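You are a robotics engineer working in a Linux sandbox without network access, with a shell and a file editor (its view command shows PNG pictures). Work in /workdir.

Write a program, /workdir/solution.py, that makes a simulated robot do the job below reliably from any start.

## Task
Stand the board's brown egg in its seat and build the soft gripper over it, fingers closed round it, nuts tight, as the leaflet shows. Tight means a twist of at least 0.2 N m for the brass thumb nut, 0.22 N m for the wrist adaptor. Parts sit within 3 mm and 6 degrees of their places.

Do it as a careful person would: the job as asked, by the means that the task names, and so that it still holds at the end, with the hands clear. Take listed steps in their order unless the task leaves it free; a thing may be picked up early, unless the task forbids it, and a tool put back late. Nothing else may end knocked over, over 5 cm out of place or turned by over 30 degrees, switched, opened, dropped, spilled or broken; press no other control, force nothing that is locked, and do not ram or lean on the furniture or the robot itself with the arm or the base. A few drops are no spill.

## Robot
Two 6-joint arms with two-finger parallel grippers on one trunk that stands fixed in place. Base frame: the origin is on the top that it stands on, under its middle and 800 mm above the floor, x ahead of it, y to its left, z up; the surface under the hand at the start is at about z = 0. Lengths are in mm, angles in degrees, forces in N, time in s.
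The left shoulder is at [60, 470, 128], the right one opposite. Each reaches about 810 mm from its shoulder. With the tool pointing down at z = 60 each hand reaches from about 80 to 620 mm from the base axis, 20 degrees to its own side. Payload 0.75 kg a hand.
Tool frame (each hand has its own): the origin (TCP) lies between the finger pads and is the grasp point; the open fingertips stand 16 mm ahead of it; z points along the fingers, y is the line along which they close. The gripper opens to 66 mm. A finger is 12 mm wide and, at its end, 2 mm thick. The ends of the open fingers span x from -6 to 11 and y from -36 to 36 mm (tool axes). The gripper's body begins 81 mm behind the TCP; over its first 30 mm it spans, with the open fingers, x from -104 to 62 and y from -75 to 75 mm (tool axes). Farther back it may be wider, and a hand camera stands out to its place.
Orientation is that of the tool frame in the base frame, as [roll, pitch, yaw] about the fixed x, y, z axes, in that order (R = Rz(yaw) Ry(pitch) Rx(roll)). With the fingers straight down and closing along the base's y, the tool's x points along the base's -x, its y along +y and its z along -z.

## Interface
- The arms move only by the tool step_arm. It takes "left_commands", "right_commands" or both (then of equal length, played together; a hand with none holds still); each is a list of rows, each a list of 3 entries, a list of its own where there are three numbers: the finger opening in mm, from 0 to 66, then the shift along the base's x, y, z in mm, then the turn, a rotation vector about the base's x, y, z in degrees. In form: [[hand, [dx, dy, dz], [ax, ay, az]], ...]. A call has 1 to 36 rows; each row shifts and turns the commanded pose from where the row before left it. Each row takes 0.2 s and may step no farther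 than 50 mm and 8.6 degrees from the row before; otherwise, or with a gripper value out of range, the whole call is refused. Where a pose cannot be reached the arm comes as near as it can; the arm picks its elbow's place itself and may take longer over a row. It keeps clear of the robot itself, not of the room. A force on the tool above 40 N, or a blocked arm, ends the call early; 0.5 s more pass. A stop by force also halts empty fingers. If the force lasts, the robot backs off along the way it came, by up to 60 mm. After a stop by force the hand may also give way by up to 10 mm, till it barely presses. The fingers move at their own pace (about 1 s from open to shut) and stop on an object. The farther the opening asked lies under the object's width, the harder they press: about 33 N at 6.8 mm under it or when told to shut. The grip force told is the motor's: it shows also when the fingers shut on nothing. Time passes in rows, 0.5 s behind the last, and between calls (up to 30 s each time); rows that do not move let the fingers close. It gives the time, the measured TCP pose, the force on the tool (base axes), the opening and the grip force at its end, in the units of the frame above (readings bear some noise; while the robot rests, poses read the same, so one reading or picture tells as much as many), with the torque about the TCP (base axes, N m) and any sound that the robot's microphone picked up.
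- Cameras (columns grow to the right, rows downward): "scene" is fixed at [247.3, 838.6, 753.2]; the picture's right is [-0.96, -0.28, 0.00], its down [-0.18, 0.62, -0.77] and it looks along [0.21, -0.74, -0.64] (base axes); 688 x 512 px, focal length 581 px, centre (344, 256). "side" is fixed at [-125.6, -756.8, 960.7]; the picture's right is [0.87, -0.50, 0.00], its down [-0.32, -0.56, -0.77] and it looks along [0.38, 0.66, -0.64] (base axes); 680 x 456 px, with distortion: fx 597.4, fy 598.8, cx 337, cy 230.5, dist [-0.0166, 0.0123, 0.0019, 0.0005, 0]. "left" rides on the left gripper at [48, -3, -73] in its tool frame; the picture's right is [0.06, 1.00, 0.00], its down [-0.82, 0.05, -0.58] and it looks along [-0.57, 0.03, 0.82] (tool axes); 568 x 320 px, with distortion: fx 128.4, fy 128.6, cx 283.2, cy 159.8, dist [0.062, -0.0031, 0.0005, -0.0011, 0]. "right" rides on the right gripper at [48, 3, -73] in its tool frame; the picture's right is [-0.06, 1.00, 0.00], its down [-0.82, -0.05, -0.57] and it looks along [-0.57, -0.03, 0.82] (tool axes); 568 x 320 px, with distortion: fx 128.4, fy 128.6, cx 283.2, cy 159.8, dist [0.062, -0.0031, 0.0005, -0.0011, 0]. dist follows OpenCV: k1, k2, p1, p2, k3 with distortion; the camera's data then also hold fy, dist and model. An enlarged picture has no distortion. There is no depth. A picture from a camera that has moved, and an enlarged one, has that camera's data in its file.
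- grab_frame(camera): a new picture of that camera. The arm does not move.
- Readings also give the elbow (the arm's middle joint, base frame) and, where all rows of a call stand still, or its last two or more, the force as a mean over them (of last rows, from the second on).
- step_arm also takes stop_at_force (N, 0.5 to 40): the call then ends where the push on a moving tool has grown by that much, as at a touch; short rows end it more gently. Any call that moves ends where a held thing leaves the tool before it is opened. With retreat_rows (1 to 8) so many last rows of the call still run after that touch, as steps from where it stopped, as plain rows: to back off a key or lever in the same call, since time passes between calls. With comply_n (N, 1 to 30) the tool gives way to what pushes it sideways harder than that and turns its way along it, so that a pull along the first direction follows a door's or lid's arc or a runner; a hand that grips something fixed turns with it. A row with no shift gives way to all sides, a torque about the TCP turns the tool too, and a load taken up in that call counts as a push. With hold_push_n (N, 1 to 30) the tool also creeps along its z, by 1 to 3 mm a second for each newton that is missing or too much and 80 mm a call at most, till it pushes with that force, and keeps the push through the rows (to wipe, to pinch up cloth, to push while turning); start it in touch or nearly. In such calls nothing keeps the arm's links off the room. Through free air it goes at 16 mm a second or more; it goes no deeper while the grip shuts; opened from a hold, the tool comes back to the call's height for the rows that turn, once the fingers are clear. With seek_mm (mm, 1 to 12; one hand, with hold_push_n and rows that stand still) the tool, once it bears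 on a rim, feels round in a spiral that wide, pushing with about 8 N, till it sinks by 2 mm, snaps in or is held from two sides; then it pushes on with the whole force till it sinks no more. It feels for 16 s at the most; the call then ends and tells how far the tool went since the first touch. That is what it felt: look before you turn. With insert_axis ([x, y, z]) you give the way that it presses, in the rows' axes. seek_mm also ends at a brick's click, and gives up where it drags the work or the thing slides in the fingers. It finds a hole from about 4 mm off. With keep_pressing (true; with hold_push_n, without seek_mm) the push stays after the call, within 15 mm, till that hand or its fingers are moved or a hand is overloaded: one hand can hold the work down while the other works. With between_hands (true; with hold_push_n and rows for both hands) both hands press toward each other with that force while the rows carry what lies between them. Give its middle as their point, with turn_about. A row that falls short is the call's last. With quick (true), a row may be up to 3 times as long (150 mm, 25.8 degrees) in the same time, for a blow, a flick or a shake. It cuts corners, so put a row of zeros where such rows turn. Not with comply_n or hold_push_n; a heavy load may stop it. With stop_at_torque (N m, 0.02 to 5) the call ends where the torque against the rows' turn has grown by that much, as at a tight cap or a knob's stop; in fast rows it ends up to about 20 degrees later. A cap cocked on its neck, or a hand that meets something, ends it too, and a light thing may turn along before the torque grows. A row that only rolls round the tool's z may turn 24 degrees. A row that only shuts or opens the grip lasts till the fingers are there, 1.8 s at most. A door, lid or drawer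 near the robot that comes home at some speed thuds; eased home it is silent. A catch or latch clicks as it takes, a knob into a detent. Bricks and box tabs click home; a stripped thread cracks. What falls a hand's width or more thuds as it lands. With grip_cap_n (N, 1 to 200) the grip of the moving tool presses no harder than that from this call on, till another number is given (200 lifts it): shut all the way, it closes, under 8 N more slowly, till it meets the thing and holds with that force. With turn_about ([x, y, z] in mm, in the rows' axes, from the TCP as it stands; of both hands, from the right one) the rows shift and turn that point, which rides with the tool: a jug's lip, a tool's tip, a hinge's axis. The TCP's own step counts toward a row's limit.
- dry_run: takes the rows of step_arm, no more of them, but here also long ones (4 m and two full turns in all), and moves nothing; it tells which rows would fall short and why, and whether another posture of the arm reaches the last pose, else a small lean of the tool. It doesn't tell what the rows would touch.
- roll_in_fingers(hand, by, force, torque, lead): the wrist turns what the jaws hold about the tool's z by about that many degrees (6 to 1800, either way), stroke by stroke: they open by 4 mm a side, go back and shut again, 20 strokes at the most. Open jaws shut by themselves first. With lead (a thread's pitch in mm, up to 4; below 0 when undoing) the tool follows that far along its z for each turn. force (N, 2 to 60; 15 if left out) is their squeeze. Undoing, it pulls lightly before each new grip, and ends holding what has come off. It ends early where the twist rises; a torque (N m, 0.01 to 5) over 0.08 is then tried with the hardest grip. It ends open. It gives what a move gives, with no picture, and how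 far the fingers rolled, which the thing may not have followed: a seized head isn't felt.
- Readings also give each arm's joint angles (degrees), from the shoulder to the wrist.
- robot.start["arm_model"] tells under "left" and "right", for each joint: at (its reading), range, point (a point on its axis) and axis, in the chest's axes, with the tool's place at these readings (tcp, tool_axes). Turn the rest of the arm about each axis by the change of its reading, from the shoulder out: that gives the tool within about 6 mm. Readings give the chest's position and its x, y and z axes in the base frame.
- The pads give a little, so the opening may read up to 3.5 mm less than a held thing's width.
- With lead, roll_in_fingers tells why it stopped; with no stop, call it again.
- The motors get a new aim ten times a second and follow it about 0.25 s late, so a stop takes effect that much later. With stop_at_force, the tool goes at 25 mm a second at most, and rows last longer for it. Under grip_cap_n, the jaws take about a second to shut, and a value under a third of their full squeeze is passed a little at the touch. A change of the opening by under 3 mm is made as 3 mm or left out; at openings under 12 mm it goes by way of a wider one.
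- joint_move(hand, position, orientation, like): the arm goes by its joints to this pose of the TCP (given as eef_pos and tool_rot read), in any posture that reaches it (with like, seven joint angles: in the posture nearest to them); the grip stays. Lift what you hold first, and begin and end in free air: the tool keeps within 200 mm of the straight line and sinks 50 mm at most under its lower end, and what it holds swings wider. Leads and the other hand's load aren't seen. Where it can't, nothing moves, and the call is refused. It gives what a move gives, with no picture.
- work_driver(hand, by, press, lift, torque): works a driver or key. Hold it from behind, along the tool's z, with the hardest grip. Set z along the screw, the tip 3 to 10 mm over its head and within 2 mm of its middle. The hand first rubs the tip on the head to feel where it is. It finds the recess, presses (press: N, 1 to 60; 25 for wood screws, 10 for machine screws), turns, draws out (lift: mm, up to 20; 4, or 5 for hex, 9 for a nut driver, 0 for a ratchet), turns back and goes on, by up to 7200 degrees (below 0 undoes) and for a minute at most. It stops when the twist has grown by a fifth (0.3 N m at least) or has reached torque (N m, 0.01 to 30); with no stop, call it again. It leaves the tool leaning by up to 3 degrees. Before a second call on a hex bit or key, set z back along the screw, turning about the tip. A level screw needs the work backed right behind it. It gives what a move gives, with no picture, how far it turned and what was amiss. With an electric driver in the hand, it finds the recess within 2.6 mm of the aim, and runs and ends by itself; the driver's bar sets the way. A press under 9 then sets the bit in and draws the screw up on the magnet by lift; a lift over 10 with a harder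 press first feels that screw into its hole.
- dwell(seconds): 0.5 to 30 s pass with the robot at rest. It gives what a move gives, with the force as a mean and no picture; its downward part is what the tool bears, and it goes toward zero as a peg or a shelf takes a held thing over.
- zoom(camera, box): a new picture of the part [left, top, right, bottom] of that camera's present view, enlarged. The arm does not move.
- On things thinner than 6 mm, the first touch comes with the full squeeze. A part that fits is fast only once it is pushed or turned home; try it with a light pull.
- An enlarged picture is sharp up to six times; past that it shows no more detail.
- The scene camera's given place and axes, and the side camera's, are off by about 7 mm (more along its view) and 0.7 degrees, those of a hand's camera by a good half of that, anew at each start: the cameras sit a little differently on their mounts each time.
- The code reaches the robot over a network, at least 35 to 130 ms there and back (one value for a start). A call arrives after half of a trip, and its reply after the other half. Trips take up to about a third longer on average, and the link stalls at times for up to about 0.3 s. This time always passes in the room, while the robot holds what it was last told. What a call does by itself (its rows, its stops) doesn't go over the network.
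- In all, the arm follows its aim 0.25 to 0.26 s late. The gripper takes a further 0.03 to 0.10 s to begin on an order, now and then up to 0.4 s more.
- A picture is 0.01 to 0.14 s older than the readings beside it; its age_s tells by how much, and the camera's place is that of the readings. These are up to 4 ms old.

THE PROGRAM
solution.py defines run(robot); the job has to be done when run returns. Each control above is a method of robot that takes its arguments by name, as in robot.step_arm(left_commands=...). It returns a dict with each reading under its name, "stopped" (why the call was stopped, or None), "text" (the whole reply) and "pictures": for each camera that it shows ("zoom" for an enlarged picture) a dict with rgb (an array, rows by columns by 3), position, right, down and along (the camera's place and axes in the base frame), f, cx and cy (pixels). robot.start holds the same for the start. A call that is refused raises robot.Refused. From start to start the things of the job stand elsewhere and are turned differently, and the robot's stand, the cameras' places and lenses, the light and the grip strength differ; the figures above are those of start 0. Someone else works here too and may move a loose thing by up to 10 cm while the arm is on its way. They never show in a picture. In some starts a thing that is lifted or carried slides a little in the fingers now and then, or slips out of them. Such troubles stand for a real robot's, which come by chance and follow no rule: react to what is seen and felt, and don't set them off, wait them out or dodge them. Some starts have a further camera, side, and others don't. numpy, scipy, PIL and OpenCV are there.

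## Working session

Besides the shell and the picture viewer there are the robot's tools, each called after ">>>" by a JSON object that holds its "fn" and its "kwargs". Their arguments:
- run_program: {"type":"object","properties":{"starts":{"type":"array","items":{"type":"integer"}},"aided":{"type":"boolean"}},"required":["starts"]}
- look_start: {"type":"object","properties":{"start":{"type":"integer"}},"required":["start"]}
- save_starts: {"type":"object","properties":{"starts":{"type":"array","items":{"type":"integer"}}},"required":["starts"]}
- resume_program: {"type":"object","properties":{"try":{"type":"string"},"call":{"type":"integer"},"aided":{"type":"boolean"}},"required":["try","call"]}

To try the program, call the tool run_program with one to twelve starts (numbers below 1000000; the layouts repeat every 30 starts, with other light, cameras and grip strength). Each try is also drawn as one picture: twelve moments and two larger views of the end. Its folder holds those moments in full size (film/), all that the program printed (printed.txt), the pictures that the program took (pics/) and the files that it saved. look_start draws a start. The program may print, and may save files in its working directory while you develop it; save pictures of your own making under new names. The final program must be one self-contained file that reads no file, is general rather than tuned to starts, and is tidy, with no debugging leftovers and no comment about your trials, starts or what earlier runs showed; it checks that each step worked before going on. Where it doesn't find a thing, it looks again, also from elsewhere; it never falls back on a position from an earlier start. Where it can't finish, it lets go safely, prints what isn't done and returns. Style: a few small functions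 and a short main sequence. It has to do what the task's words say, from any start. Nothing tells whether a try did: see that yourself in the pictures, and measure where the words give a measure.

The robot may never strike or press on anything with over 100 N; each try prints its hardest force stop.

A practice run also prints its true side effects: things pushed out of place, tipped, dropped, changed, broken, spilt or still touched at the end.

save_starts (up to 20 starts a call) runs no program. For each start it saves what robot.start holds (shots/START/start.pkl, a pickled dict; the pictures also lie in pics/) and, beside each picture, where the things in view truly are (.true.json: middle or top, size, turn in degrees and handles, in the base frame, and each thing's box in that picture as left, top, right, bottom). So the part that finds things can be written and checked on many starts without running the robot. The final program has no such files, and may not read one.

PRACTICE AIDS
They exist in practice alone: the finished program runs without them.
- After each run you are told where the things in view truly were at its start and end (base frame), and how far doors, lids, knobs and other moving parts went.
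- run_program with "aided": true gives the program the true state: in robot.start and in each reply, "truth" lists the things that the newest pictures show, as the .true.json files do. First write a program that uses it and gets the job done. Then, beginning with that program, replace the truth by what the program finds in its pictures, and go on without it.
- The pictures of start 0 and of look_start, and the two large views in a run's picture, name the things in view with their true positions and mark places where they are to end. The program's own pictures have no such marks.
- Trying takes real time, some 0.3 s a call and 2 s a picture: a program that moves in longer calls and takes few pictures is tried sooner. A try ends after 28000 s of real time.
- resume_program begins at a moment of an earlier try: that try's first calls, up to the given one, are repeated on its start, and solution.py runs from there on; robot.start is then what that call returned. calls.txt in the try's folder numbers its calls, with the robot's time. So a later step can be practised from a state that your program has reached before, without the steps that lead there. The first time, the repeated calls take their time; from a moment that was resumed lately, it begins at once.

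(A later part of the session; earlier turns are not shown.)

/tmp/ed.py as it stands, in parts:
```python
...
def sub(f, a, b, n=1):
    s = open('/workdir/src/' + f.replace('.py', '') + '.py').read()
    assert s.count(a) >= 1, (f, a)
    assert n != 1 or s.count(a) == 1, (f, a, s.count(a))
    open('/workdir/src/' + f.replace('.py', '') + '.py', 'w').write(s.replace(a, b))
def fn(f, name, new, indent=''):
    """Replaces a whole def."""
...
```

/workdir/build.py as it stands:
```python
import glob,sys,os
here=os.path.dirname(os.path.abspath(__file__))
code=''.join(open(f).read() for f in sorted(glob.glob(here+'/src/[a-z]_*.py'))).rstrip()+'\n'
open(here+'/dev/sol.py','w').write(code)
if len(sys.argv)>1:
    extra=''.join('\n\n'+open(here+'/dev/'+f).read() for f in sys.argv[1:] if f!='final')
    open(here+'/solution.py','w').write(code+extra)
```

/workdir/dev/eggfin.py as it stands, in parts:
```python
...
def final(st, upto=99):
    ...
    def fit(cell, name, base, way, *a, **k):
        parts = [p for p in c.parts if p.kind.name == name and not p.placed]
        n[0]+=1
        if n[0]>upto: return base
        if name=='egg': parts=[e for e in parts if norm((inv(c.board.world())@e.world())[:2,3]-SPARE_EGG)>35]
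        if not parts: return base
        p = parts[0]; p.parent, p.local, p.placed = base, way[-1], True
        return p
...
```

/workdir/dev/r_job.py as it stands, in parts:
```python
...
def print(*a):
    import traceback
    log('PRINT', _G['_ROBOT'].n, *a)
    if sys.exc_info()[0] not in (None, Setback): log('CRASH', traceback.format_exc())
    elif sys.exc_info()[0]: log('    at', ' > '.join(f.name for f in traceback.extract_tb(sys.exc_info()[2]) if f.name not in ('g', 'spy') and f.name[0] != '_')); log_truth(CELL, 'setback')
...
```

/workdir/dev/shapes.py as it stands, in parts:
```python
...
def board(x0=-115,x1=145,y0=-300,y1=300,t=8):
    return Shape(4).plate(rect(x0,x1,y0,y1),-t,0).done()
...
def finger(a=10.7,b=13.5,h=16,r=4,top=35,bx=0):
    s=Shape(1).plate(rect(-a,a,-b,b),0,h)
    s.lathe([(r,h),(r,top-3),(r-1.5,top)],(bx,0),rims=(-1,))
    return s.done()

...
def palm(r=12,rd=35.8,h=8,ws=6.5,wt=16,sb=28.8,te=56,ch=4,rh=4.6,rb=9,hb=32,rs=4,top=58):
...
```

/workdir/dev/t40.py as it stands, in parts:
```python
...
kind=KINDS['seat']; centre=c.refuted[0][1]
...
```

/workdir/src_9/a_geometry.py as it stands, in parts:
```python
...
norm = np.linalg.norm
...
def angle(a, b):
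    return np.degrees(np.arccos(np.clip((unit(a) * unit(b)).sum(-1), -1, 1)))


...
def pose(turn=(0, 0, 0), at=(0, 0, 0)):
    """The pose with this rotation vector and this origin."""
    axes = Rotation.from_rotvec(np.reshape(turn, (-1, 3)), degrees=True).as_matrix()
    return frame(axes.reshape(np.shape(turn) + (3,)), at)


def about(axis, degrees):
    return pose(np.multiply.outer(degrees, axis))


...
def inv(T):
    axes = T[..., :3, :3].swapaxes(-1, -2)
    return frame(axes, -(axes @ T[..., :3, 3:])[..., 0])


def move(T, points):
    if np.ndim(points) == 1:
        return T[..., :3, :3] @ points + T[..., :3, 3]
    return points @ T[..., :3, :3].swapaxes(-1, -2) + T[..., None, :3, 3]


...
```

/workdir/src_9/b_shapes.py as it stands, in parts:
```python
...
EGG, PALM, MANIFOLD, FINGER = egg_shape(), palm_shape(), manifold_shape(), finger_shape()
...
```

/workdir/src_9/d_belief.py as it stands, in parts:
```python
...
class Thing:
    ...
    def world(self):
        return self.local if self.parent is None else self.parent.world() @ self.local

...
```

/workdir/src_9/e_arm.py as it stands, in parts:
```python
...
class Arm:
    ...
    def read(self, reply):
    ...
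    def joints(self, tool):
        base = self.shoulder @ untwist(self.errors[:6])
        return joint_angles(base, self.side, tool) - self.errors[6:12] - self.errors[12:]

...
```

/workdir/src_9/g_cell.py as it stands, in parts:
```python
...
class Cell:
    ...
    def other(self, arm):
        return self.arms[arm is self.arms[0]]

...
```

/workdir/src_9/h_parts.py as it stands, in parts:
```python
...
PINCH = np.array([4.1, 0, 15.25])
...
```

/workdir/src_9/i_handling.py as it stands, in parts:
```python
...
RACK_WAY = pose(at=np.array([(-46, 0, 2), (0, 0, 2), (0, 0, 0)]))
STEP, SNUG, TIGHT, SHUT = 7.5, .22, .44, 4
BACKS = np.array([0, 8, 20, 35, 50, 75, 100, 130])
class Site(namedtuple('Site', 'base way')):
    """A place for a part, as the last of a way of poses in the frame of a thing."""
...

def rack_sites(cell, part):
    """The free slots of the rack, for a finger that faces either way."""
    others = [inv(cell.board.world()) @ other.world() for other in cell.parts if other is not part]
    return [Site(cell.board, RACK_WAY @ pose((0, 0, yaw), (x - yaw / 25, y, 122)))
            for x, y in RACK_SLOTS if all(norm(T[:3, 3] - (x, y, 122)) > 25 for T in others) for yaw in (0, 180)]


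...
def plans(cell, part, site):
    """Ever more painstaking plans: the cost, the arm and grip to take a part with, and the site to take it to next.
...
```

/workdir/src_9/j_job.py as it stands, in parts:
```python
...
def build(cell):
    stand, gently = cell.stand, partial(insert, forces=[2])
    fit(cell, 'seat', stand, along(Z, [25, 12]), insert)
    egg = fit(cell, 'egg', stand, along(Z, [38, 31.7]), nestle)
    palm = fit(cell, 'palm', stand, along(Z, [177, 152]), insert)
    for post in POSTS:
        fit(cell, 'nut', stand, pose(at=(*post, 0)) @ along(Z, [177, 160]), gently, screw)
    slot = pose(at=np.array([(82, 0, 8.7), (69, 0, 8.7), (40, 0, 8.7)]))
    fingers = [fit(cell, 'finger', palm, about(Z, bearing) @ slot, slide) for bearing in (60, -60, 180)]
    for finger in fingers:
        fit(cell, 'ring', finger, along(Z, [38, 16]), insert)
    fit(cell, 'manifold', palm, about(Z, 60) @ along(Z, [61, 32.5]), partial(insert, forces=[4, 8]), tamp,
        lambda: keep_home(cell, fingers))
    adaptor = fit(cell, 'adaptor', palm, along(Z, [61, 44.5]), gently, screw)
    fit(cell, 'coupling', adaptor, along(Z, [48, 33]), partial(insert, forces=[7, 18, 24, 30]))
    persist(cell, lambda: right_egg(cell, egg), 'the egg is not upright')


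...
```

```bash
cd /workdir; export OMP_NUM_THREADS=1; python3 build.py; cat > /tmp/ed.py.bak < /tmp/ed.py; cat /tmp/ed.py; cat dev/hooks.py
```

```text
import re
def sub(f, a, b, n=1):
    s = open('/workdir/src/' + f.replace('.py', '') + '.py').read()
    assert s.count(a) >= 1, (f, a)
    assert n != 1 or s.count(a) == 1, (f, a, s.count(a))
    open('/workdir/src/' + f.replace('.py', '') + '.py', 'w').write(s.replace(a, b))
def fn(f, name, new, indent=''):
    """Replaces a whole def."""
    s = open('/workdir/src/' + f.replace('.py', '') + '.py').read()
    m = re.search(r'^%sdef %s\(.*?(?=^\n%s(?:%s\S|\Z)|^\n\n\S|\n*\Z)' % (indent, name, '' if indent else '\n', indent), s, re.S | re.M)
    assert m, (f, name)
    tail = s[m.end():]
    new = new.strip('\n') + ('\n' if tail.strip() else '') if new.strip() else ''
    if not new: tail = tail[1 if indent else 2:]
    open('/workdir/src/' + f.replace('.py', '') + '.py', 'w').write(s[:m.start()] + new + tail)
# ---- development aids
import pickle, os, time as _time
def overlay(view, items, scale=1, colour=(0,255,0)):
    im = cv2.resize(view.rgb, None, fx=scale, fy=scale, interpolation=cv2.INTER_CUBIC)
    for k,(shape, T, owner) in enumerate(items):
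        uv = np.round((view.marks(shape, T, owner).pixels + .5) * scale - .5).astype(int)
        im[uv[:,1].clip(0,im.shape[0]-1), uv[:,0].clip(0,im.shape[1]-1)] = colour[k] if isinstance(colour,list) else colour
    return im
class Fake:
    def __init__(s, start): s.start = start
import sys, io
_G = globals()
class _P(pickle.Pickler):
    def persistent_id(s, o):
        if isinstance(o, Shape):
            for k, v in _G.items():
                if v is o and k.isupper(): return k
        if type(o).__name__ == 'Kind':
            return 'KIND:' + o.name
        if o is _G.get('_ROBOT', _P): return 'ROBOT'
class _U(pickle.Unpickler):
    def persistent_load(s, k):
        if k.startswith('KIND:'): return KINDS[k[5:]]
        return _G.get('_ROBOT') if k == 'ROBOT' else _G[k]
    def find_class(s, m, n):
        if m == 'SOL': return _G[n]
        return super().find_class(m, n)
def _vget(s):
    d = dict(s.__dict__); d['image'] = None; d['maps'] = {}; d['rgb'] = cv2.imencode('.png', s.rgb)[1]; return d
def _vset(s, d):
    s.__dict__.update(d); s.rgb = cv2.imdecode(s.rgb, 1); s.image = cv2.GaussianBlur(np.sqrt(s.rgb.astype(np.float32) + 4) * 16, (0, 0), .8)
View.__getstate__, View.__setstate__ = _vget, _vset
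import types
_M = sys.modules['SOL'] = types.ModuleType('SOL')
for _k, _v in list(_G.items()):
    if isinstance(_v, type) and _v.__module__ in (View.__module__, 'SOL') and not _k.startswith('_'):
        setattr(_M, _k, _v)
for _v in list(vars(_M).values()):
    if isinstance(_v, type): _v.__module__ = 'SOL'
def save(obj, name):
    with open(name, 'wb') as f: _P(f).dump(obj)
def load(name):
    with open(name, 'rb') as f: return _U(f).load()
np.set_printoptions(suppress=True, linewidth=190, precision=1)
_LOG = []
def log(*a):
    if not _LOG: _LOG.append(open('log.txt', 'a'))
    _LOG[0].write(' '.join(map(str, a)) + '\n'); _LOG[0].flush()
WALL = {}; _KEYS = set(); _T0 = _time.time()
class Spy:
    """Counts calls and keeps the last reply."""
    def __init__(s, robot, n=0): s.r, s.n, s.start, s.Refused, s.last, s.time = robot, n, robot.start, robot.Refused, None, 0
    def __getattr__(s, k):
        def call(**kw):
            t = _time.time(); r = getattr(s.r, k)(**kw); w = WALL.setdefault(k, [0, 0, 0]); w[0] += 1; w[1] += _time.time() - t; w[2] += r.get('time', s.time) - (s.time or r.get('time', 0)); s.n += 1; s.last = r; s.time = r.get('time', s.time)
            if r.get('truth'):
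                s.__dict__['truth'] = r['truth']; th = r['truth']; th = th.get('things', []) if isinstance(th, dict) else th
                for t in th:
                    if t.get('name') == 'test egg' and t['centre'][2] > 70 and t.get('tilt', 0) != _G.get('_TILT'):
                        _G['_TILT'] = t.get('tilt', 0); log('   EGG', s.n, 't %.0f' % s.time, k, 'tilt', _G['_TILT'], t['centre'], t['yaw'])
            for key in r:
                if 'sound' in key or 'heard' in key: log('   SOUND', s.n, key, r[key])
            if 'truth' not in k and k == 'step_arm' and not any('sound' in key or 'heard' in key for key in r):
                for line in r.get('text', '').split('\n'):
                    if any(w in line for w in ('crack', 'thud', 'click', 'heard', 'sound')): log('   SOUND', s.n, line[:150])
            return r
        return call
_send = Arm.send
def _spied_send(s, path, *a, **k):
    q0 = s.q.copy(); r = _send(s, path, *a, **k); goal = np.reshape(path, (-1, 6))[-1]
    if r or abs(goal - s.q).max() > 4.5 or _G.get('VERBOSE', 0) > 2:
        log('   send', s.robot.n, s.name, len(np.reshape(path, (-1, 6))), 'rows from', q0, 'to', goal, 'miss', s.q - goal, 'F', s.force, r, s.robot.last['text'][:400].replace('\n', ' | ') if abs(goal - s.q).max() > 5 else '')
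    return r
Arm.send = _spied_send
def shot(view, things, tag=''):
    im = overlay(view, [(t.shape, t.world(), t) for t in things], colour=[(255,0,255)] * (len(things) - 1) + [(0,255,0)])
    n = _G['_ROBOT'].n
    os.makedirs('o', exist_ok=True); cv2.imwrite('o/%04d_%s.jpg' % (n, tag), im[..., ::-1])
_observe = Cell.observe
_FITS = []
def _spied_observe(s, thing, view, least=.5, pushes=(0,)):
    d = np.sqrt(np.diag(s.belief.doubt(thing, view.camera)).clip(0)); del _FITS[:]
    r = _observe(s, thing, view, least, pushes)
    if _G.get('_ROBOT') is not None:
        name = thing.kind.name if hasattr(thing, 'kind') else 'stand' if thing is s.stand else 'board' if thing is s.board else 'station' if thing is s.station else 'jaws'
        minor = name in ('station', 'jaws'); loosepart = hasattr(thing, 'kind') and not thing.placed
        if (_FITS or loosepart) and (_G.get('VERBOSE', 0) > minor or not r and not minor):
            log('   see', s.robot.n, view.camera.name, name, r, ' / '.join('score %.2f seen %d sur %.0f' % (f.score, f.seen, surprise(f, D)) for f, D in _FITS), 'step', _FITS and _FITS[-1][0].step, 'doubt', d)
        if _FITS and not minor and (name not in ('stand', 'board') and loosepart or r is False or len(_FITS) > 1 and r) or _G.get('VERBOSE', 0) > 1 and name == 'station':
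            shot(view, [t for t in s.things() if t is not thing and name != 'station' and _G.get('VERBOSE')] + [thing], name + ('' if r else '_NO' if r is False else '_hid'))
    return r
Cell.observe = _spied_observe
_track = track
def track(shape, start, doubt, *a, **k):
    _FITS.append((_track(shape, start, doubt, *a, **k), doubt)); return _FITS[-1][0]
_endwise = endwise
def endwise(part, views):
    r = _endwise(part, views)
    if np.isfinite(r) and _G.get('_ROBOT') is not None: log('    endwise', part.kind.name, len(views), '%.1f' % r)
    return r
_identify = identify
def identify(shape, poses, centre, views, *a):
    r = _identify(shape, poses, centre, views, *a)
    if _G.get('_CONFIRMING'):
        log('    identify', [k.name for k in KINDS.values() if k.shape is shape], len(poses), 'evidence %.1f score %.2f like %.2f' % (r[0], r[1].score, r[2]), 'at', move(inv(CELL.board.world()) @ r[1].pose, shape.middle), 'tilt %.0f' % angle(r[1].pose[:3, 2], Z))
        _CONFIRMING[:] = [views, _CONFIRMING[1] + [(r, shape)]]
    return r
_confirm = confirm
def confirm(cell, part):
    _G['_CONFIRMING'] = [[], []]
    try: return _confirm(cell, part)
    finally:
        views, found = _G.pop('_CONFIRMING')
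        if found:
            (_, f, _), shape = max(found, key=lambda x: x[0][0]); os.makedirs('o', exist_ok=True)
            for i, v in enumerate(views):
                cv2.imwrite('o/%04d_confirm%d_%s.jpg' % (cell.robot.n, i, part.kind.name), overlay(v, [(shape, part.world() if part.sure else f.pose, part)])[..., ::-1])
            save((cell, (part, views)), 'cf_%d.pkl' % cell.robot.n)
def _wrap(name, show=None):
    f = _G[name]
    def g(*a, **k):
        r = _G['_ROBOT']; n, t = r.n, _time.process_time()
        part = [x.kind.name for x in a if isinstance(x, Part)]
        try: out = f(*a, **k)
        except Setback as e:
            log(name, *part, 'calls %d-%d' % (n, r.n), 'SETBACK', e)
            if isinstance(a[0], Cell) and not os.path.exists('ck_%d.pkl' % r.n): save((a[0], None), 'ck_%d.pkl' % r.n)
            raise
        log(name, *part, 'calls %d-%d t %.0f cpu %.1f' % (n, r.n, r.time, _time.process_time() - t), show(out, *a) if show else '')
        return out
    _G[name] = g
def _where(c, p): return '%s tilt %.0f' % (move(inv(c.board.world()), p.centre()), angle(p.world()[:3, 2], Z))
def spy_on():
    _wrap('confirm', lambda o, c, p: _where(c, p))
    _wrap('easiest', lambda o, c, p, w: '%s %s %s theta %.0f tilt %.0f rest %s' % (o[3].kind.name, _where(c, o[3]), o[0].name, angle(o[1][:3, 2], -Z), angle((o[3].world() @ o[1])[:3, 2], -Z), None if o[2] is w else twist(o[2].way[-1])))
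    for n in ('stand_up', 'put_down', 'insert', 'slide', 'nestle', 'screw', 'tamp', 'withdraw', 'poke', 'keep_home', 'draw_board', 'unload', 'recover', 'draw_out'): _wrap(n)
    _wrap('pick', lambda o, c, p, a, g: 'back %d width %.1f off %s' % (o, a.width, twist(p.local @ g)))
    _wrap('bring'); _wrap('release'); _wrap('sits_right', lambda o, *a: o)
    _wrap('look_round', lambda o, c, *a: '; '.join(p.kind.name + ' ' + _where(c, p) for p in c.parts[3:] if not p.placed))
def checkpoint(c, extra=None):
    save((c, extra), 'ck_%d.pkl' % c.robot.n); log('CHECKPOINT', c.robot.n, 't %.0f wall %.0f cpu %.0f' % (c.robot.time, _time.time() - _T0, _time.process_time()), {k: [round(x) for x in v] for k, v in WALL.items()})
def start(robot):
    """A fresh cell, or the one named in dev/resume.txt."""
    path = open('/workdir/dev/resume.txt').read().split()
    robot = _G['_ROBOT'] = Spy(robot); spy_on()
    if 'pictures' in robot.start and robot.start.get('time', 1) == 0:
        c = _G['CELL'] = Cell(robot); begin(c); checkpoint(c); return c, None
    robot.n = int(path[1]); c, extra = load('/workdir/runs/%s/ck_%s.pkl' % tuple(path))
    c.begun = True; _G['CELL'] = c
    for p in c.parts:
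        if not isinstance(p.shape, Squashed): p.shape = p.kind.shape
    return c, extra
def state(arm, goal=None, tag=''):
    e = twist(inv(goal) @ arm.world() @ arm.load.local) if goal is not None else twist(arm.world())
    log('   ', tag, arm.robot.n, 'err', e, 'F', arm.force, 'T', arm.torque.round(2).tolist(), 'w %.1f' % arm.width, arm.robot.last.get('stopped'))
def first(c, name): return [p for p in c.parts if p.kind.name == name and not p.placed]

_snap = Cell.snap
def _spied_snap(s, camera, centre=None, radius=None):
    v = _snap(s, camera, centre, radius)
    if _G.get('RECORD') is not None:
        RECORD.append(dict(n=s.robot.n, camera=camera.name, view=v, q=[a.q.copy() for a in s.arms], width=[a.width for a in s.arms], whole=centre is None))
    return v
Cell.snap = _spied_snap

_press = Arm.push
def _spied_press(s, axis, force, *a, **k):
    before, t = s.world(), s.robot.time
    r = _press(s, axis, force, *a, **k); seek = k; L = s.robot.last
    log('    press', s.robot.n, force, seek, 'went', (s.world() - before)[:3, 3], 'err', twist(inv(_G['GOAL']) @ s.load.world()) if s.load and 'GOAL' in _G else '', 'F', s.force, 'mean', L.get(s.name + '_mean force'), 'w %.1f t %.1f' % (s.width, s.robot.time - t), (r or '')[17:110])
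    return r
Arm.push = _spied_press
_align = align
def align(cell, arm, site, *a, **k):
    n = cell.robot.n; _align(cell, arm, site, *a, **k); _G['GOAL'] = site.world()[-1]
    log('    align %d-%d' % (n, cell.robot.n), arm.error(arm.load.local, site.world()[-2]), 'doubt', np.sqrt(np.diag(cell.belief.doubt(arm.load, site.base)).clip(0)))
_watch, _fit = watch, fit
def watch(cell, arm, site, camera=None):
    r = _watch(cell, arm, site, camera)
    if arm.load.kind.name == 'finger': log('    watch', cell.robot.n, camera and camera.name, r, arm.error(arm.load.local, site.world()[-1]), 'F', arm.force, 'stand', twist(cell.stand.local))
    return r
_holds, _inspect = Site.holds, sits_right
def _spied_holds(s, part):
    r = _holds(s, part)
    if norm(s.gap(part)) < 25 and _G.get('_ROBOT') is not None: log('    holds', _G['_ROBOT'].n, r, 'short %.1f' % s.shortfall(part), 'misfit %.1f mm %.1f deg' % s.misfit(part))
    return r
Site.holds = _spied_holds
def sits_right(cell, part):
    site = part.site
    try: return _inspect(cell, part)
    finally: log('    misfit %.1f mm %.1f deg' % site.misfit(part), twist(inv(site.matching(part).world()[-1]) @ part.world()), 'doubt', np.sqrt(np.diag(cell.belief.doubt(part, part.parent)).clip(0)), 'stand', twist(cell.stand.local)[[0, 1, 5]], 'board', twist(cell.board.local)[[0, 1, 5]])
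def fit(cell, name, base, way, *a, **k):
    count = _G.setdefault('COUNT', {}); count[name] = count.get(name, 0) + 1
    done = [p for p in cell.parts if p.placed and p.kind.name == name]
    if name in _G.get('SKIP', ()): return
    if len(done) >= count[name]:
        return min(done, key=lambda p: norm((inv(base.world()) @ p.world())[:2, 3] - way[-1][:2, 3]))
    log('FIT', name, count[name]); r = _fit(cell, name, base, way, *a, **k); checkpoint(cell); return r
def report(c, part, base, goal):
    e = twist(inv(base.world() @ goal) @ part.world())
    log('  REPORT', part.kind.name, e[:3], 'tilt %.1f' % angle((base.world() @ goal)[:3, 2], part.world()[:3, 2]), 'turn', e[3:], 'doubt', np.sqrt(np.diag(c.belief.doubt(part, base)).clip(0)))
def view_from(c, folder, k):
    import json, glob
    f = glob.glob('/workdir/runs/%s/pics/%03d_*.png' % (folder, k))[0]
    p = json.load(open(f[:-3] + 'json')); p['rgb'] = cv2.imread(f)[..., ::-1].copy(); v = View(p)
    best = None
    for arm in c.arms:
        q = joint_angles(arm.shoulder, arm.side, v.told @ inv(arm.camera.mounts[0]))
        if arm.name in p.get('camera', p.get('of', 'left')): arm.q = q; return c.stamp(v, arm.camera)

_enter = enter
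def enter(arm, site, *a, **k):
    start, axis = site.world()[-2], site.axis()
    c0 = arm.correct; trail = []
    def spy(*a, **k):
        r = c0(*a, **k); e = twist(inv(start) @ arm.load.world()); trail.append('%.1f,%.1f,%.1f|%.0f' % (*e[:3], arm.bearing(axis))); return r
    arm.correct = spy
    try: r = _enter(arm, site, *a, **k)
    finally: del arm.correct
    log('    enter', r, '  '.join(trail)); return r

_wind, _tighten, _best = wind, tighten, best_stroke
_TRAIL = []
def _tq(arm, S):
    e = (inv(S) @ arm.world() @ pose(at=PINCH))[:3, 3]
    return '[%.1f,%.1f,%.1f F%.0f,%.0f,%.0f T%.2f/%.2f w%.1f]' % (*e, *arm.force, -arm.torque @ arm.reading[:3, 2], arm.torque[2], arm.width)
def wind(arm, held, axis, *a, **k):
    c = _G['CELL']; S = c.board.world() @ _G['HOME'] if 'HOME' in _G else axis
    t0 = _tq(arm, axis); r = _wind(arm, held, axis, *a, **k); e = inv(axis) @ arm.world() @ held
    log('    wind', arm.robot.n, 't %.0f' % arm.robot.time, t0, '->', _tq(arm, axis), 'tilt %.1f' % angle(e[:3, 2], Z), 'stand', twist(c.stand.local)[[0, 1, 5]], 'h %.1f' % (inv(c.stand.world()) @ axis)[2, 3], (r or '')[17:70]); return r
def tighten(arm, axis, *a, **k):
    s0 = arm.follow; trail = []
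    def spy(*a, **k):
        r = s0(*a, **k); trail.append(_tq(arm, axis)); return r
    arm.follow = spy
    try: r = _tighten(arm, axis, *a, **k)
    finally: del arm.follow
    log('    tighten', arm.robot.n, '%.2f' % r, ' '.join(trail)); return r
def best_stroke(cell, arm, part):
    r = _best(cell, arm, part); log('    stroke', arm.name, 'worth %.1f lean %.0f angle %.0f' % (r[0], angle(r[1][0, :3, 2], -Z) if len(r[1]) else 0, STEP * (len(r[1]) - 1))); return r
def last_view(c, folder, arm):
    """The enlarged picture that was taken nearest to where the arm stands."""
    import json, glob
    at = (arm.reading @ arm.camera.mounts[0])[:3, 3]
    f = min(glob.glob('/workdir/runs/%s/pics/*zoom.json' % folder), key=lambda f: norm(json.load(open(f))['position'] - at))
    p = json.load(open(f)); p['rgb'] = cv2.imread(f[:-4] + 'png')[..., ::-1].copy()
    return c.stamp(View(p), arm.camera)

_JOB = {'egg seat': 'seat', 'test egg': 'egg', 'gripper palm': 'palm', 'seal ring': 'ring', 'air manifold': 'manifold', 'brass thumb nut': 'nut', 'wrist adaptor': 'adaptor', 'inlet coupling': 'coupling', 'bellows finger': 'finger', 'trial stand': 'stand'}
def log_truth(cell, tag='', only=None):
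    things = cell.robot.__dict__.get('truth')
    if not things: return
    if isinstance(things, dict): things = things.get('things', [])
    things = [t for t in things if t.get('name') in _JOB]; o = cell.stand.world()[:3, 3] * (1, 1, 0)
    for t in things:
        if t['name'] == 'trial stand': o = (np.array(t['centre']) - move(about(Z, t['yaw']), 16 * X)) * (1, 1, 0)
    log('    TRUTH', tag, '; '.join('%s %s y%d t%d' % (_JOB[t['name']], (np.array(t['centre']) - o * (t['name'] != 'trial stand')).round().astype(int).tolist(), t['yaw'], t.get('tilt', 0)) for t in things if norm((np.array(t['centre']) - o)[:2]) < 110 or _JOB[t['name']] == only))
_inspect2, _confirm2, _pinch = sits_right, confirm, pinch
def sits_right(cell, part):
    try: return _inspect2(cell, part)
    finally: log_truth(cell, 'inspect')
_lead, _bearing = Arm.lead, Arm.bearing
def _spied_lead(s, held, goals, *a, **k):
    seen = []
    s.bearing = lambda axis: seen.append(_bearing(s, axis)) or seen[-1]
    try: return _lead(s, held, goals, *a, **k)
    finally:
        del s.bearing
        if max(seen, default=0) > 5: log('    lead', s.robot.n, s.name, 'bearing', np.array(seen), 'F', s.force, 'q', s.q)
Arm.lead = _spied_lead
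def pinch(part, arm, grip, *a):
    n = arm.robot.n
    try: return _pinch(part, arm, grip, *a)
    finally:
        if not a: log('    pinch %d-%d' % (n, arm.robot.n), arm.error(inv(grip), part.world()), 'w %.1f' % arm.width, 'q', arm.q)

_bend, _keep_home, _touch, _leans0, _track0 = Arm.bend_elbow, keep_home, best_touch, leans, keep_track
def _spied_bend(s, o):
    log('   FLIP', s.robot.n, s.robot.last[s.name + '_joint angles']); _bend(s, o); log('   UNFLIP', s.robot.last[s.name + '_joint angles'])
Arm.bend_elbow = _spied_bend
def keep_home(cell, fingers):
    try: return _keep_home(cell, fingers)
    finally: log('    HOME', [twist(inv(f.site.world()[-1]) @ f.world()) for f in fingers]); log_truth(cell, 'home')
def best_touch(cell, thing, point):
    arm, t = _touch(cell, thing, point); log('    touch', arm.name, t[:3, 2].round(2).tolist(), 'x', t[:3, 0].round(2).tolist(), 'short %.1f' % thing.site.shortfall(thing) if thing is not cell.board else ''); log_truth(cell, 'touch'); return arm, t
def leans(c, egg, limit):
    t = c.robot.time; r = _leans0(c, egg, limit); z = egg.local[:3, 2]
    log('MEASURE', r, 'sure', egg.sure, 'est %.1f dir %.0f' % (angle(z, Z), np.degrees(np.arctan2(z[1], z[0]))), 'true', _G.get('_TILT'), 'doubt', np.sqrt(np.diag(c.belief.doubt(egg, c.stand)).clip(0)), 'took %.0f' % (c.robot.time - t))
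    return r
_regain = Cell.regain
def _spied_regain(s):
    r = _regain(s); log('    regain', r, 'board', twist(s.board.local)[[0, 1, 5]], 'stand', twist(s.stand.local)[[0, 1, 5]], 'F', [a.force for a in s.arms]); return r
Cell.regain = _spied_regain
```

```bash
cd /workdir; grep -n "FINGER\|RACK\|BEHIND\|^PALM\|^BOARD\|^MAT" src/b_shapes.py; sed -n '/^def finger/,/^FINGER/p' src/b_shapes.py; sed -n '/^PALM/,/^$/p' src/b_shapes.py
```

```text
156:RACK_SLOTS = [(100, y) for y in (-256, -200, -144)]
157:SPARE_EGG, BEHIND_RACK = (-61, 358), rect(124, 190, -290, -60)
158:BOARD_EDGE, MAT_EDGE, EGG_REST = rect(-115, 144.5, -300, 300), rect(-122, 298, -307, 404), (-80.3, 258)
167:    ends = [-285] + [y + side for _, y in RACK_SLOTS for side in (-11.25, 11.25)] + [-115]
238:BOARD, STAND = add_board(Shape(3)).done(), add_stand(Shape(2)).done()
239:MAT = Shape(4).plate(MAT_EDGE, -23, -8).done()
241:EGG, PALM, MANIFOLD, FINGER = egg_shape(), palm_shape(), manifold_shape(), finger_shape()
def finger_shape():
    """The head, barb and flange of a bellows finger. The bellows hang below and curl toward -x."""
    shape = Shape().plate(rect(-10.7, 10.7, -13.5, 13.5), 0, 16, 'white').pin(4, 16, 35, 'brass', taper=(1.5, 3))
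    shape.plate(rect(-10.3, 10.3, -9.7, 9.7), -17, -9.5, 'white').block(rect(-10, 10, -6, 6), -9.5, 0)
    spine = [(0, -17), (0, -40), (-2, -63), (-6, -86), (-12, -107)]
    for ends in zip(spine, spine[1:]):
        shape.solid([(x + dx, y, z) for x, z in ends for dx in (-9, 10) for y in (-10, 10)], 'white')
    return shape.done(8)


@lru_cache(64)
def jaws_shape(opening):
    """The two fingers of a hand in the tool frame, with the parts of the hand that its camera sees."""
    shape = Shape()
    for side in (1, -1):
        def place(*points):
            return (np.array(points, float) + (0, opening / 2, 0)) * (1, side, 1)
        near, far, heel, back, root = place((9.03, -.1, 15.25), (-.81, -.1, 15.25), (9.03, 1.6, 15.25),
                                            (21.01, 27.74, -44), (-26.32, 7.11, -55))
        shape.line(near, far, (0, -side, 1)).line(near, heel, (1, 0, 1))
        shape.line(heel, back, (1, side, .5)).line(far, root, (-1, -side, 0))
        shape.solid([near, far, heel, far + heel - near, back, root, *place((22, 5.5, -44), (-26, 23, -55))],
                    'black')
        shape.solid(place(*[(x, y, z) for x, z in arc(10.8, 0, 345, (17.83, -51.81), 15) for y in (6, 45)]))
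        shape.solid(place(*[(x, y, z) for x in (-26, 20) for y in (7, 45) for z in (-50, -80)]))
    return shape.block(rect(-60, 25, -90, 90), -90, -70).done()


BOARD, STAND = add_board(Shape(3)).done(), add_stand(Shape(2)).done()
MAT = Shape(4).plate(MAT_EDGE, -23, -8).done()
STATION = add_stand(add_board(Shape(4))).plate(MAT_EDGE, -23, -8).done()
EGG, PALM, MANIFOLD, FINGER = egg_shape(), palm_shape(), manifold_shape(), finger_shape()
SEAT = Shape().rod(17.9, 0, 27.9, 'black').hole(16.5, 27.9, 1).hole(5.2, 0, -1).done()
SEAT_FOOT = Shape().block(arc(17.9), 0, 27.9).hole(5.2, 0, -1).done()
NUT = Shape(.7).rod(7.95, .2, 5.3, 'brass').rod(12.7, 5.3, 14.8, 'brass').hole(4.45, 14.8, 1).hole(4.45, .2, -1).done()
RING = Shape(.5).rod(8, .3, 9.7, 'blue').hole(4.35, 9.7, 1).hole(4.35, .3, -1).done()
ADAPTOR = Shape().rod(21, .3, 17.5, 'metal').rod(20.2, 17.5, 29.8, 'metal', rims=(-1,)).rod(6.85, 29.8, 32.7, 'brass')
ADAPTOR = ADAPTOR.pin(3.45, 32.7, 44.7, 'brass', taper=(1, 2)).hole(4.4, .3, -1).done(16)
COUPLING = Shape(.6).rod(7.4, .3, 13.7, 'metal').rod(7.9, 13.7, 25.6, 'blue').hole(4.65, .3, -1).done(18)
```

```bash
cd /workdir; export OMP_NUM_THREADS=1; cat > /tmp/e1.py <<'E'
exec(open('/tmp/ed.py').read())
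sub('i_handling', "STEP, SNUG,", "SLOT_WAYS = about(Z, [60, -60, 180])[:, None] @ pose(at=np.array([(82, 0, 8.7), (69, 0, 8.7), (40, 0, 8.7)]))\nSTEP, SNUG,")
fn('i_handling', 'rack_sites', '''
def slots(cell, finger):
    """The slots of rack and palm that are free for a finger. In the rack it may face either way."""
    sites = [Site(cell.board, RACK_WAY @ pose((0, 0, yaw), (x - yaw / 25, y, 122)))
             for x, y in RACK_SLOTS for yaw in (0, 180)]
    sites += [Site(palm, way) for palm in cell.parts if palm.shape is PALM and palm.placed for way in SLOT_WAYS]
    others = np.array([other.world()[:3, 3] for other in cell.parts if other is not finger])
    return [site for site in sites if norm(others - site.world()[-1, :3, 3], axis=1).min() > 25]
''')
sub('i_handling', 'rack_sites(cell, part)', 'slots(cell, part)', 2)
sub('j_job', """    slot = pose(at=np.array([(82, 0, 8.7), (69, 0, 8.7), (40, 0, 8.7)]))
    fingers = [fit(cell, 'finger', palm, about(Z, bearing) @ slot, slide) for bearing in (60, -60, 180)]
""", """    fingers = [fit(cell, 'finger', palm, way, slide) for way in SLOT_WAYS]
""")
E
python3 /tmp/e1.py; python3 build.py; cd dev; cat > relay.py <<'E'
from eggfin import *
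np.set_printoptions(precision=0)
def show(c, arm, grip, way):
    q = arm.joints(way[-2:] @ grip)
    T = way[-1] @ grip
    return '%s lean %.0f h %.0f closing %s q3 %.0f q5 %.0f' % (arm.name[0], angle(T[:3, 2], -Z), move(grip, PINCH)[2], 'x' if abs(grip[0,1])>.7 else 'y', q[:, 2].min(), q[-1, 4])
for st in (7, 10, 13, 4, 3, 2, 15, 29):
    c = final(st, 6); palm = [p for p in c.parts if p.kind.name == 'palm'][0]
    print(st, c.board.local[:2, 3])
    for way in SLOT_WAYS:
        site = Site(palm, way); fs = [p for p in c.parts if p.kind.name == 'finger' and not p.placed]
        out = []
        for hop in range(4):
            opts = []
            for enough, more in zip((16, 19, 35, np.inf), zip(*[plans(c, p, site) for p in fs])):
                opts += more; b = min(opts, key=lambda o: o[0])
                if b[0] < enough: break
            cost, arm, grip, stop, p = b
            out.append('cost %.0f from %s (%s) to %s (%s)' % (cost, (inv(c.board.world()) @ p.world())[:2, 3], show(c, arm, grip, p.world()[None]), (inv(c.board.world()) @ stop.world()[-1])[:2, 3], show(c, arm, grip, stop.world())))
            p.parent, p.local = stop.base, stop.way[-1]; fs = [p]
            if stop is site: p.placed = True; break
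            p.hops += 1
        print('   ', ' || '.join(out))
E
python3 relay.py
```

```text
7 [360. 100.]
    cost 11 from [ 100. -144.] (l lean 40 h 8 closing x q3 42 q5 67) to [20. 35.] (l lean 40 h 8 closing x q3 106 q5 41)
    cost 9 from [ 100. -256.] (r lean 40 h 8 closing x q3 87 q5 63) to [ 20. -35.] (r lean 40 h 8 closing x q3 56 q5 61)
    cost 21 from [ 100. -200.] (r lean 10 h 6 closing x q3 49 q5 89) to [  93. -256.] (r lean 10 h 6 closing x q3 48 q5 102) || cost 9 from [  93. -256.] (r lean 40 h 5 closing x q3 89 q5 62) to [-40.   0.] (r lean 40 h 5 closing x q3 58 q5 57)
10 [310. 100.]
    cost 10 from [ 100. -144.] (l lean 40 h 8 closing x q3 60 q5 58) to [20. 35.] (l lean 40 h 8 closing x q3 112 q5 43)
    cost 9 from [ 100. -200.] (r lean 40 h 8 closing x q3 91 q5 56) to [ 20. -35.] (r lean 40 h 8 closing x q3 63 q5 60)
    cost 17 from [ 100. -256.] (r lean 10 h 6 closing y q3 79 q5 77) to [  93. -256.] (r lean 10 h 6 closing y q3 63 q5 97) || cost 9 from [  93. -256.] (r lean 40 h 5 closing x q3 101 q5 58) to [-40.   0.] (r lean 40 h 5 closing x q3 67 q5 52)
13 [360. 250.]
    cost 9 from [ 100. -144.] (l lean 20 h 6 closing y q3 65 q5 74) to [20. 35.] (l lean 20 h 6 closing y q3 93 q5 88)
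    cost 9 from [ 100. -200.] (l lean 30 h 5 closing y q3 58 q5 72) to [ 20. -35.] (l lean 30 h 5 closing y q3 103 q5 54)
    cost 11 from [ 100. -256.] (l lean 30 h 5 closing x q3 41 q5 76) to [-40.   0.] (l lean 30 h 5 closing x q3 85 q5 107)
4 [360.   0.]
    cost 10 from [ 100. -144.] (r lean 30 h 5 closing y q3 84 q5 60) to [20. 35.] (r lean 30 h 5 closing y q3 45 q5 63)
    cost 9 from [ 100. -200.] (r lean 40 h 8 closing x q3 91 q5 66) to [ 20. -35.] (r lean 40 h 8 closing x q3 86 q5 48)
    cost 10 from [ 100. -256.] (r lean 30 h 5 closing x q3 60 q5 106) to [-40.   0.] (r lean 30 h 5 closing x q3 75 q5 63)
3 [310.   0.]
    cost 9 from [ 100. -144.] (r lean 30 h 5 closing y q3 92 q5 60) to [20. 35.] (r lean 30 h 5 closing y q3 57 q5 59)
    cost 9 from [ 100. -256.] (r lean 20 h 6 closing y q3 72 q5 103) to [ 20. -35.] (r lean 20 h 6 closing y q3 60 q5 87)
    cost 10 from [ 100. -200.] (r lean 20 h 6 closing y q3 62 q5 106) to [-40.   0.] (r lean 20 h 6 closing y q3 57 q5 89)
2 [360. -50.]
    cost 9 from [ 100. -144.] (r lean 30 h 5 closing y q3 93 q5 56) to [20. 35.] (r lean 30 h 5 closing y q3 64 q5 57)
    cost 9 from [ 100. -200.] (r lean 30 h 5 closing x q3 90 q5 70) to [ 20. -35.] (r lean 30 h 5 closing x q3 88 q5 56)
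    cost 9 from [ 100. -256.] (r lean 30 h 5 closing x q3 71 q5 100) to [-40.   0.] (r lean 30 h 5 closing x q3 87 q5 61)
15 [360.  50.]
    cost 19 from [ 100. -144.] (l lean 60 h 8 closing x q3 51 q5 50) to [20. 35.] (l lean 60 h 8 closing x q3 114 q5 28)
    cost 9 from [ 100. -200.] (r lean 40 h 8 closing x q3 86 q5 63) to [ 20. -35.] (r lean 40 h 8 closing x q3 73 q5 53)
    cost 15 from [ 100. -256.] (r lean 20 h 6 closing x q3 50 q5 106) to [-40.   0.] (r lean 20 h 6 closing x q3 47 q5 82)
29 [310.  50.]
    cost 11 from [ 100. -144.] (l lean 40 h 8 closing x q3 40 q5 64) to [20. 35.] (l lean 40 h 8 closing x q3 103 q5 46)
    cost 9 from [ 100. -200.] (r lean 40 h 8 closing x q3 98 q5 58) to [ 20. -35.] (r lean 40 h 8 closing x q3 79 q5 54)
    cost 11 from [ 100. -256.] (r lean 30 h 5 closing x q3 61 q5 109) to [-40.   0.] (r lean 30 h 5 closing x q3 70 q5 62)
```

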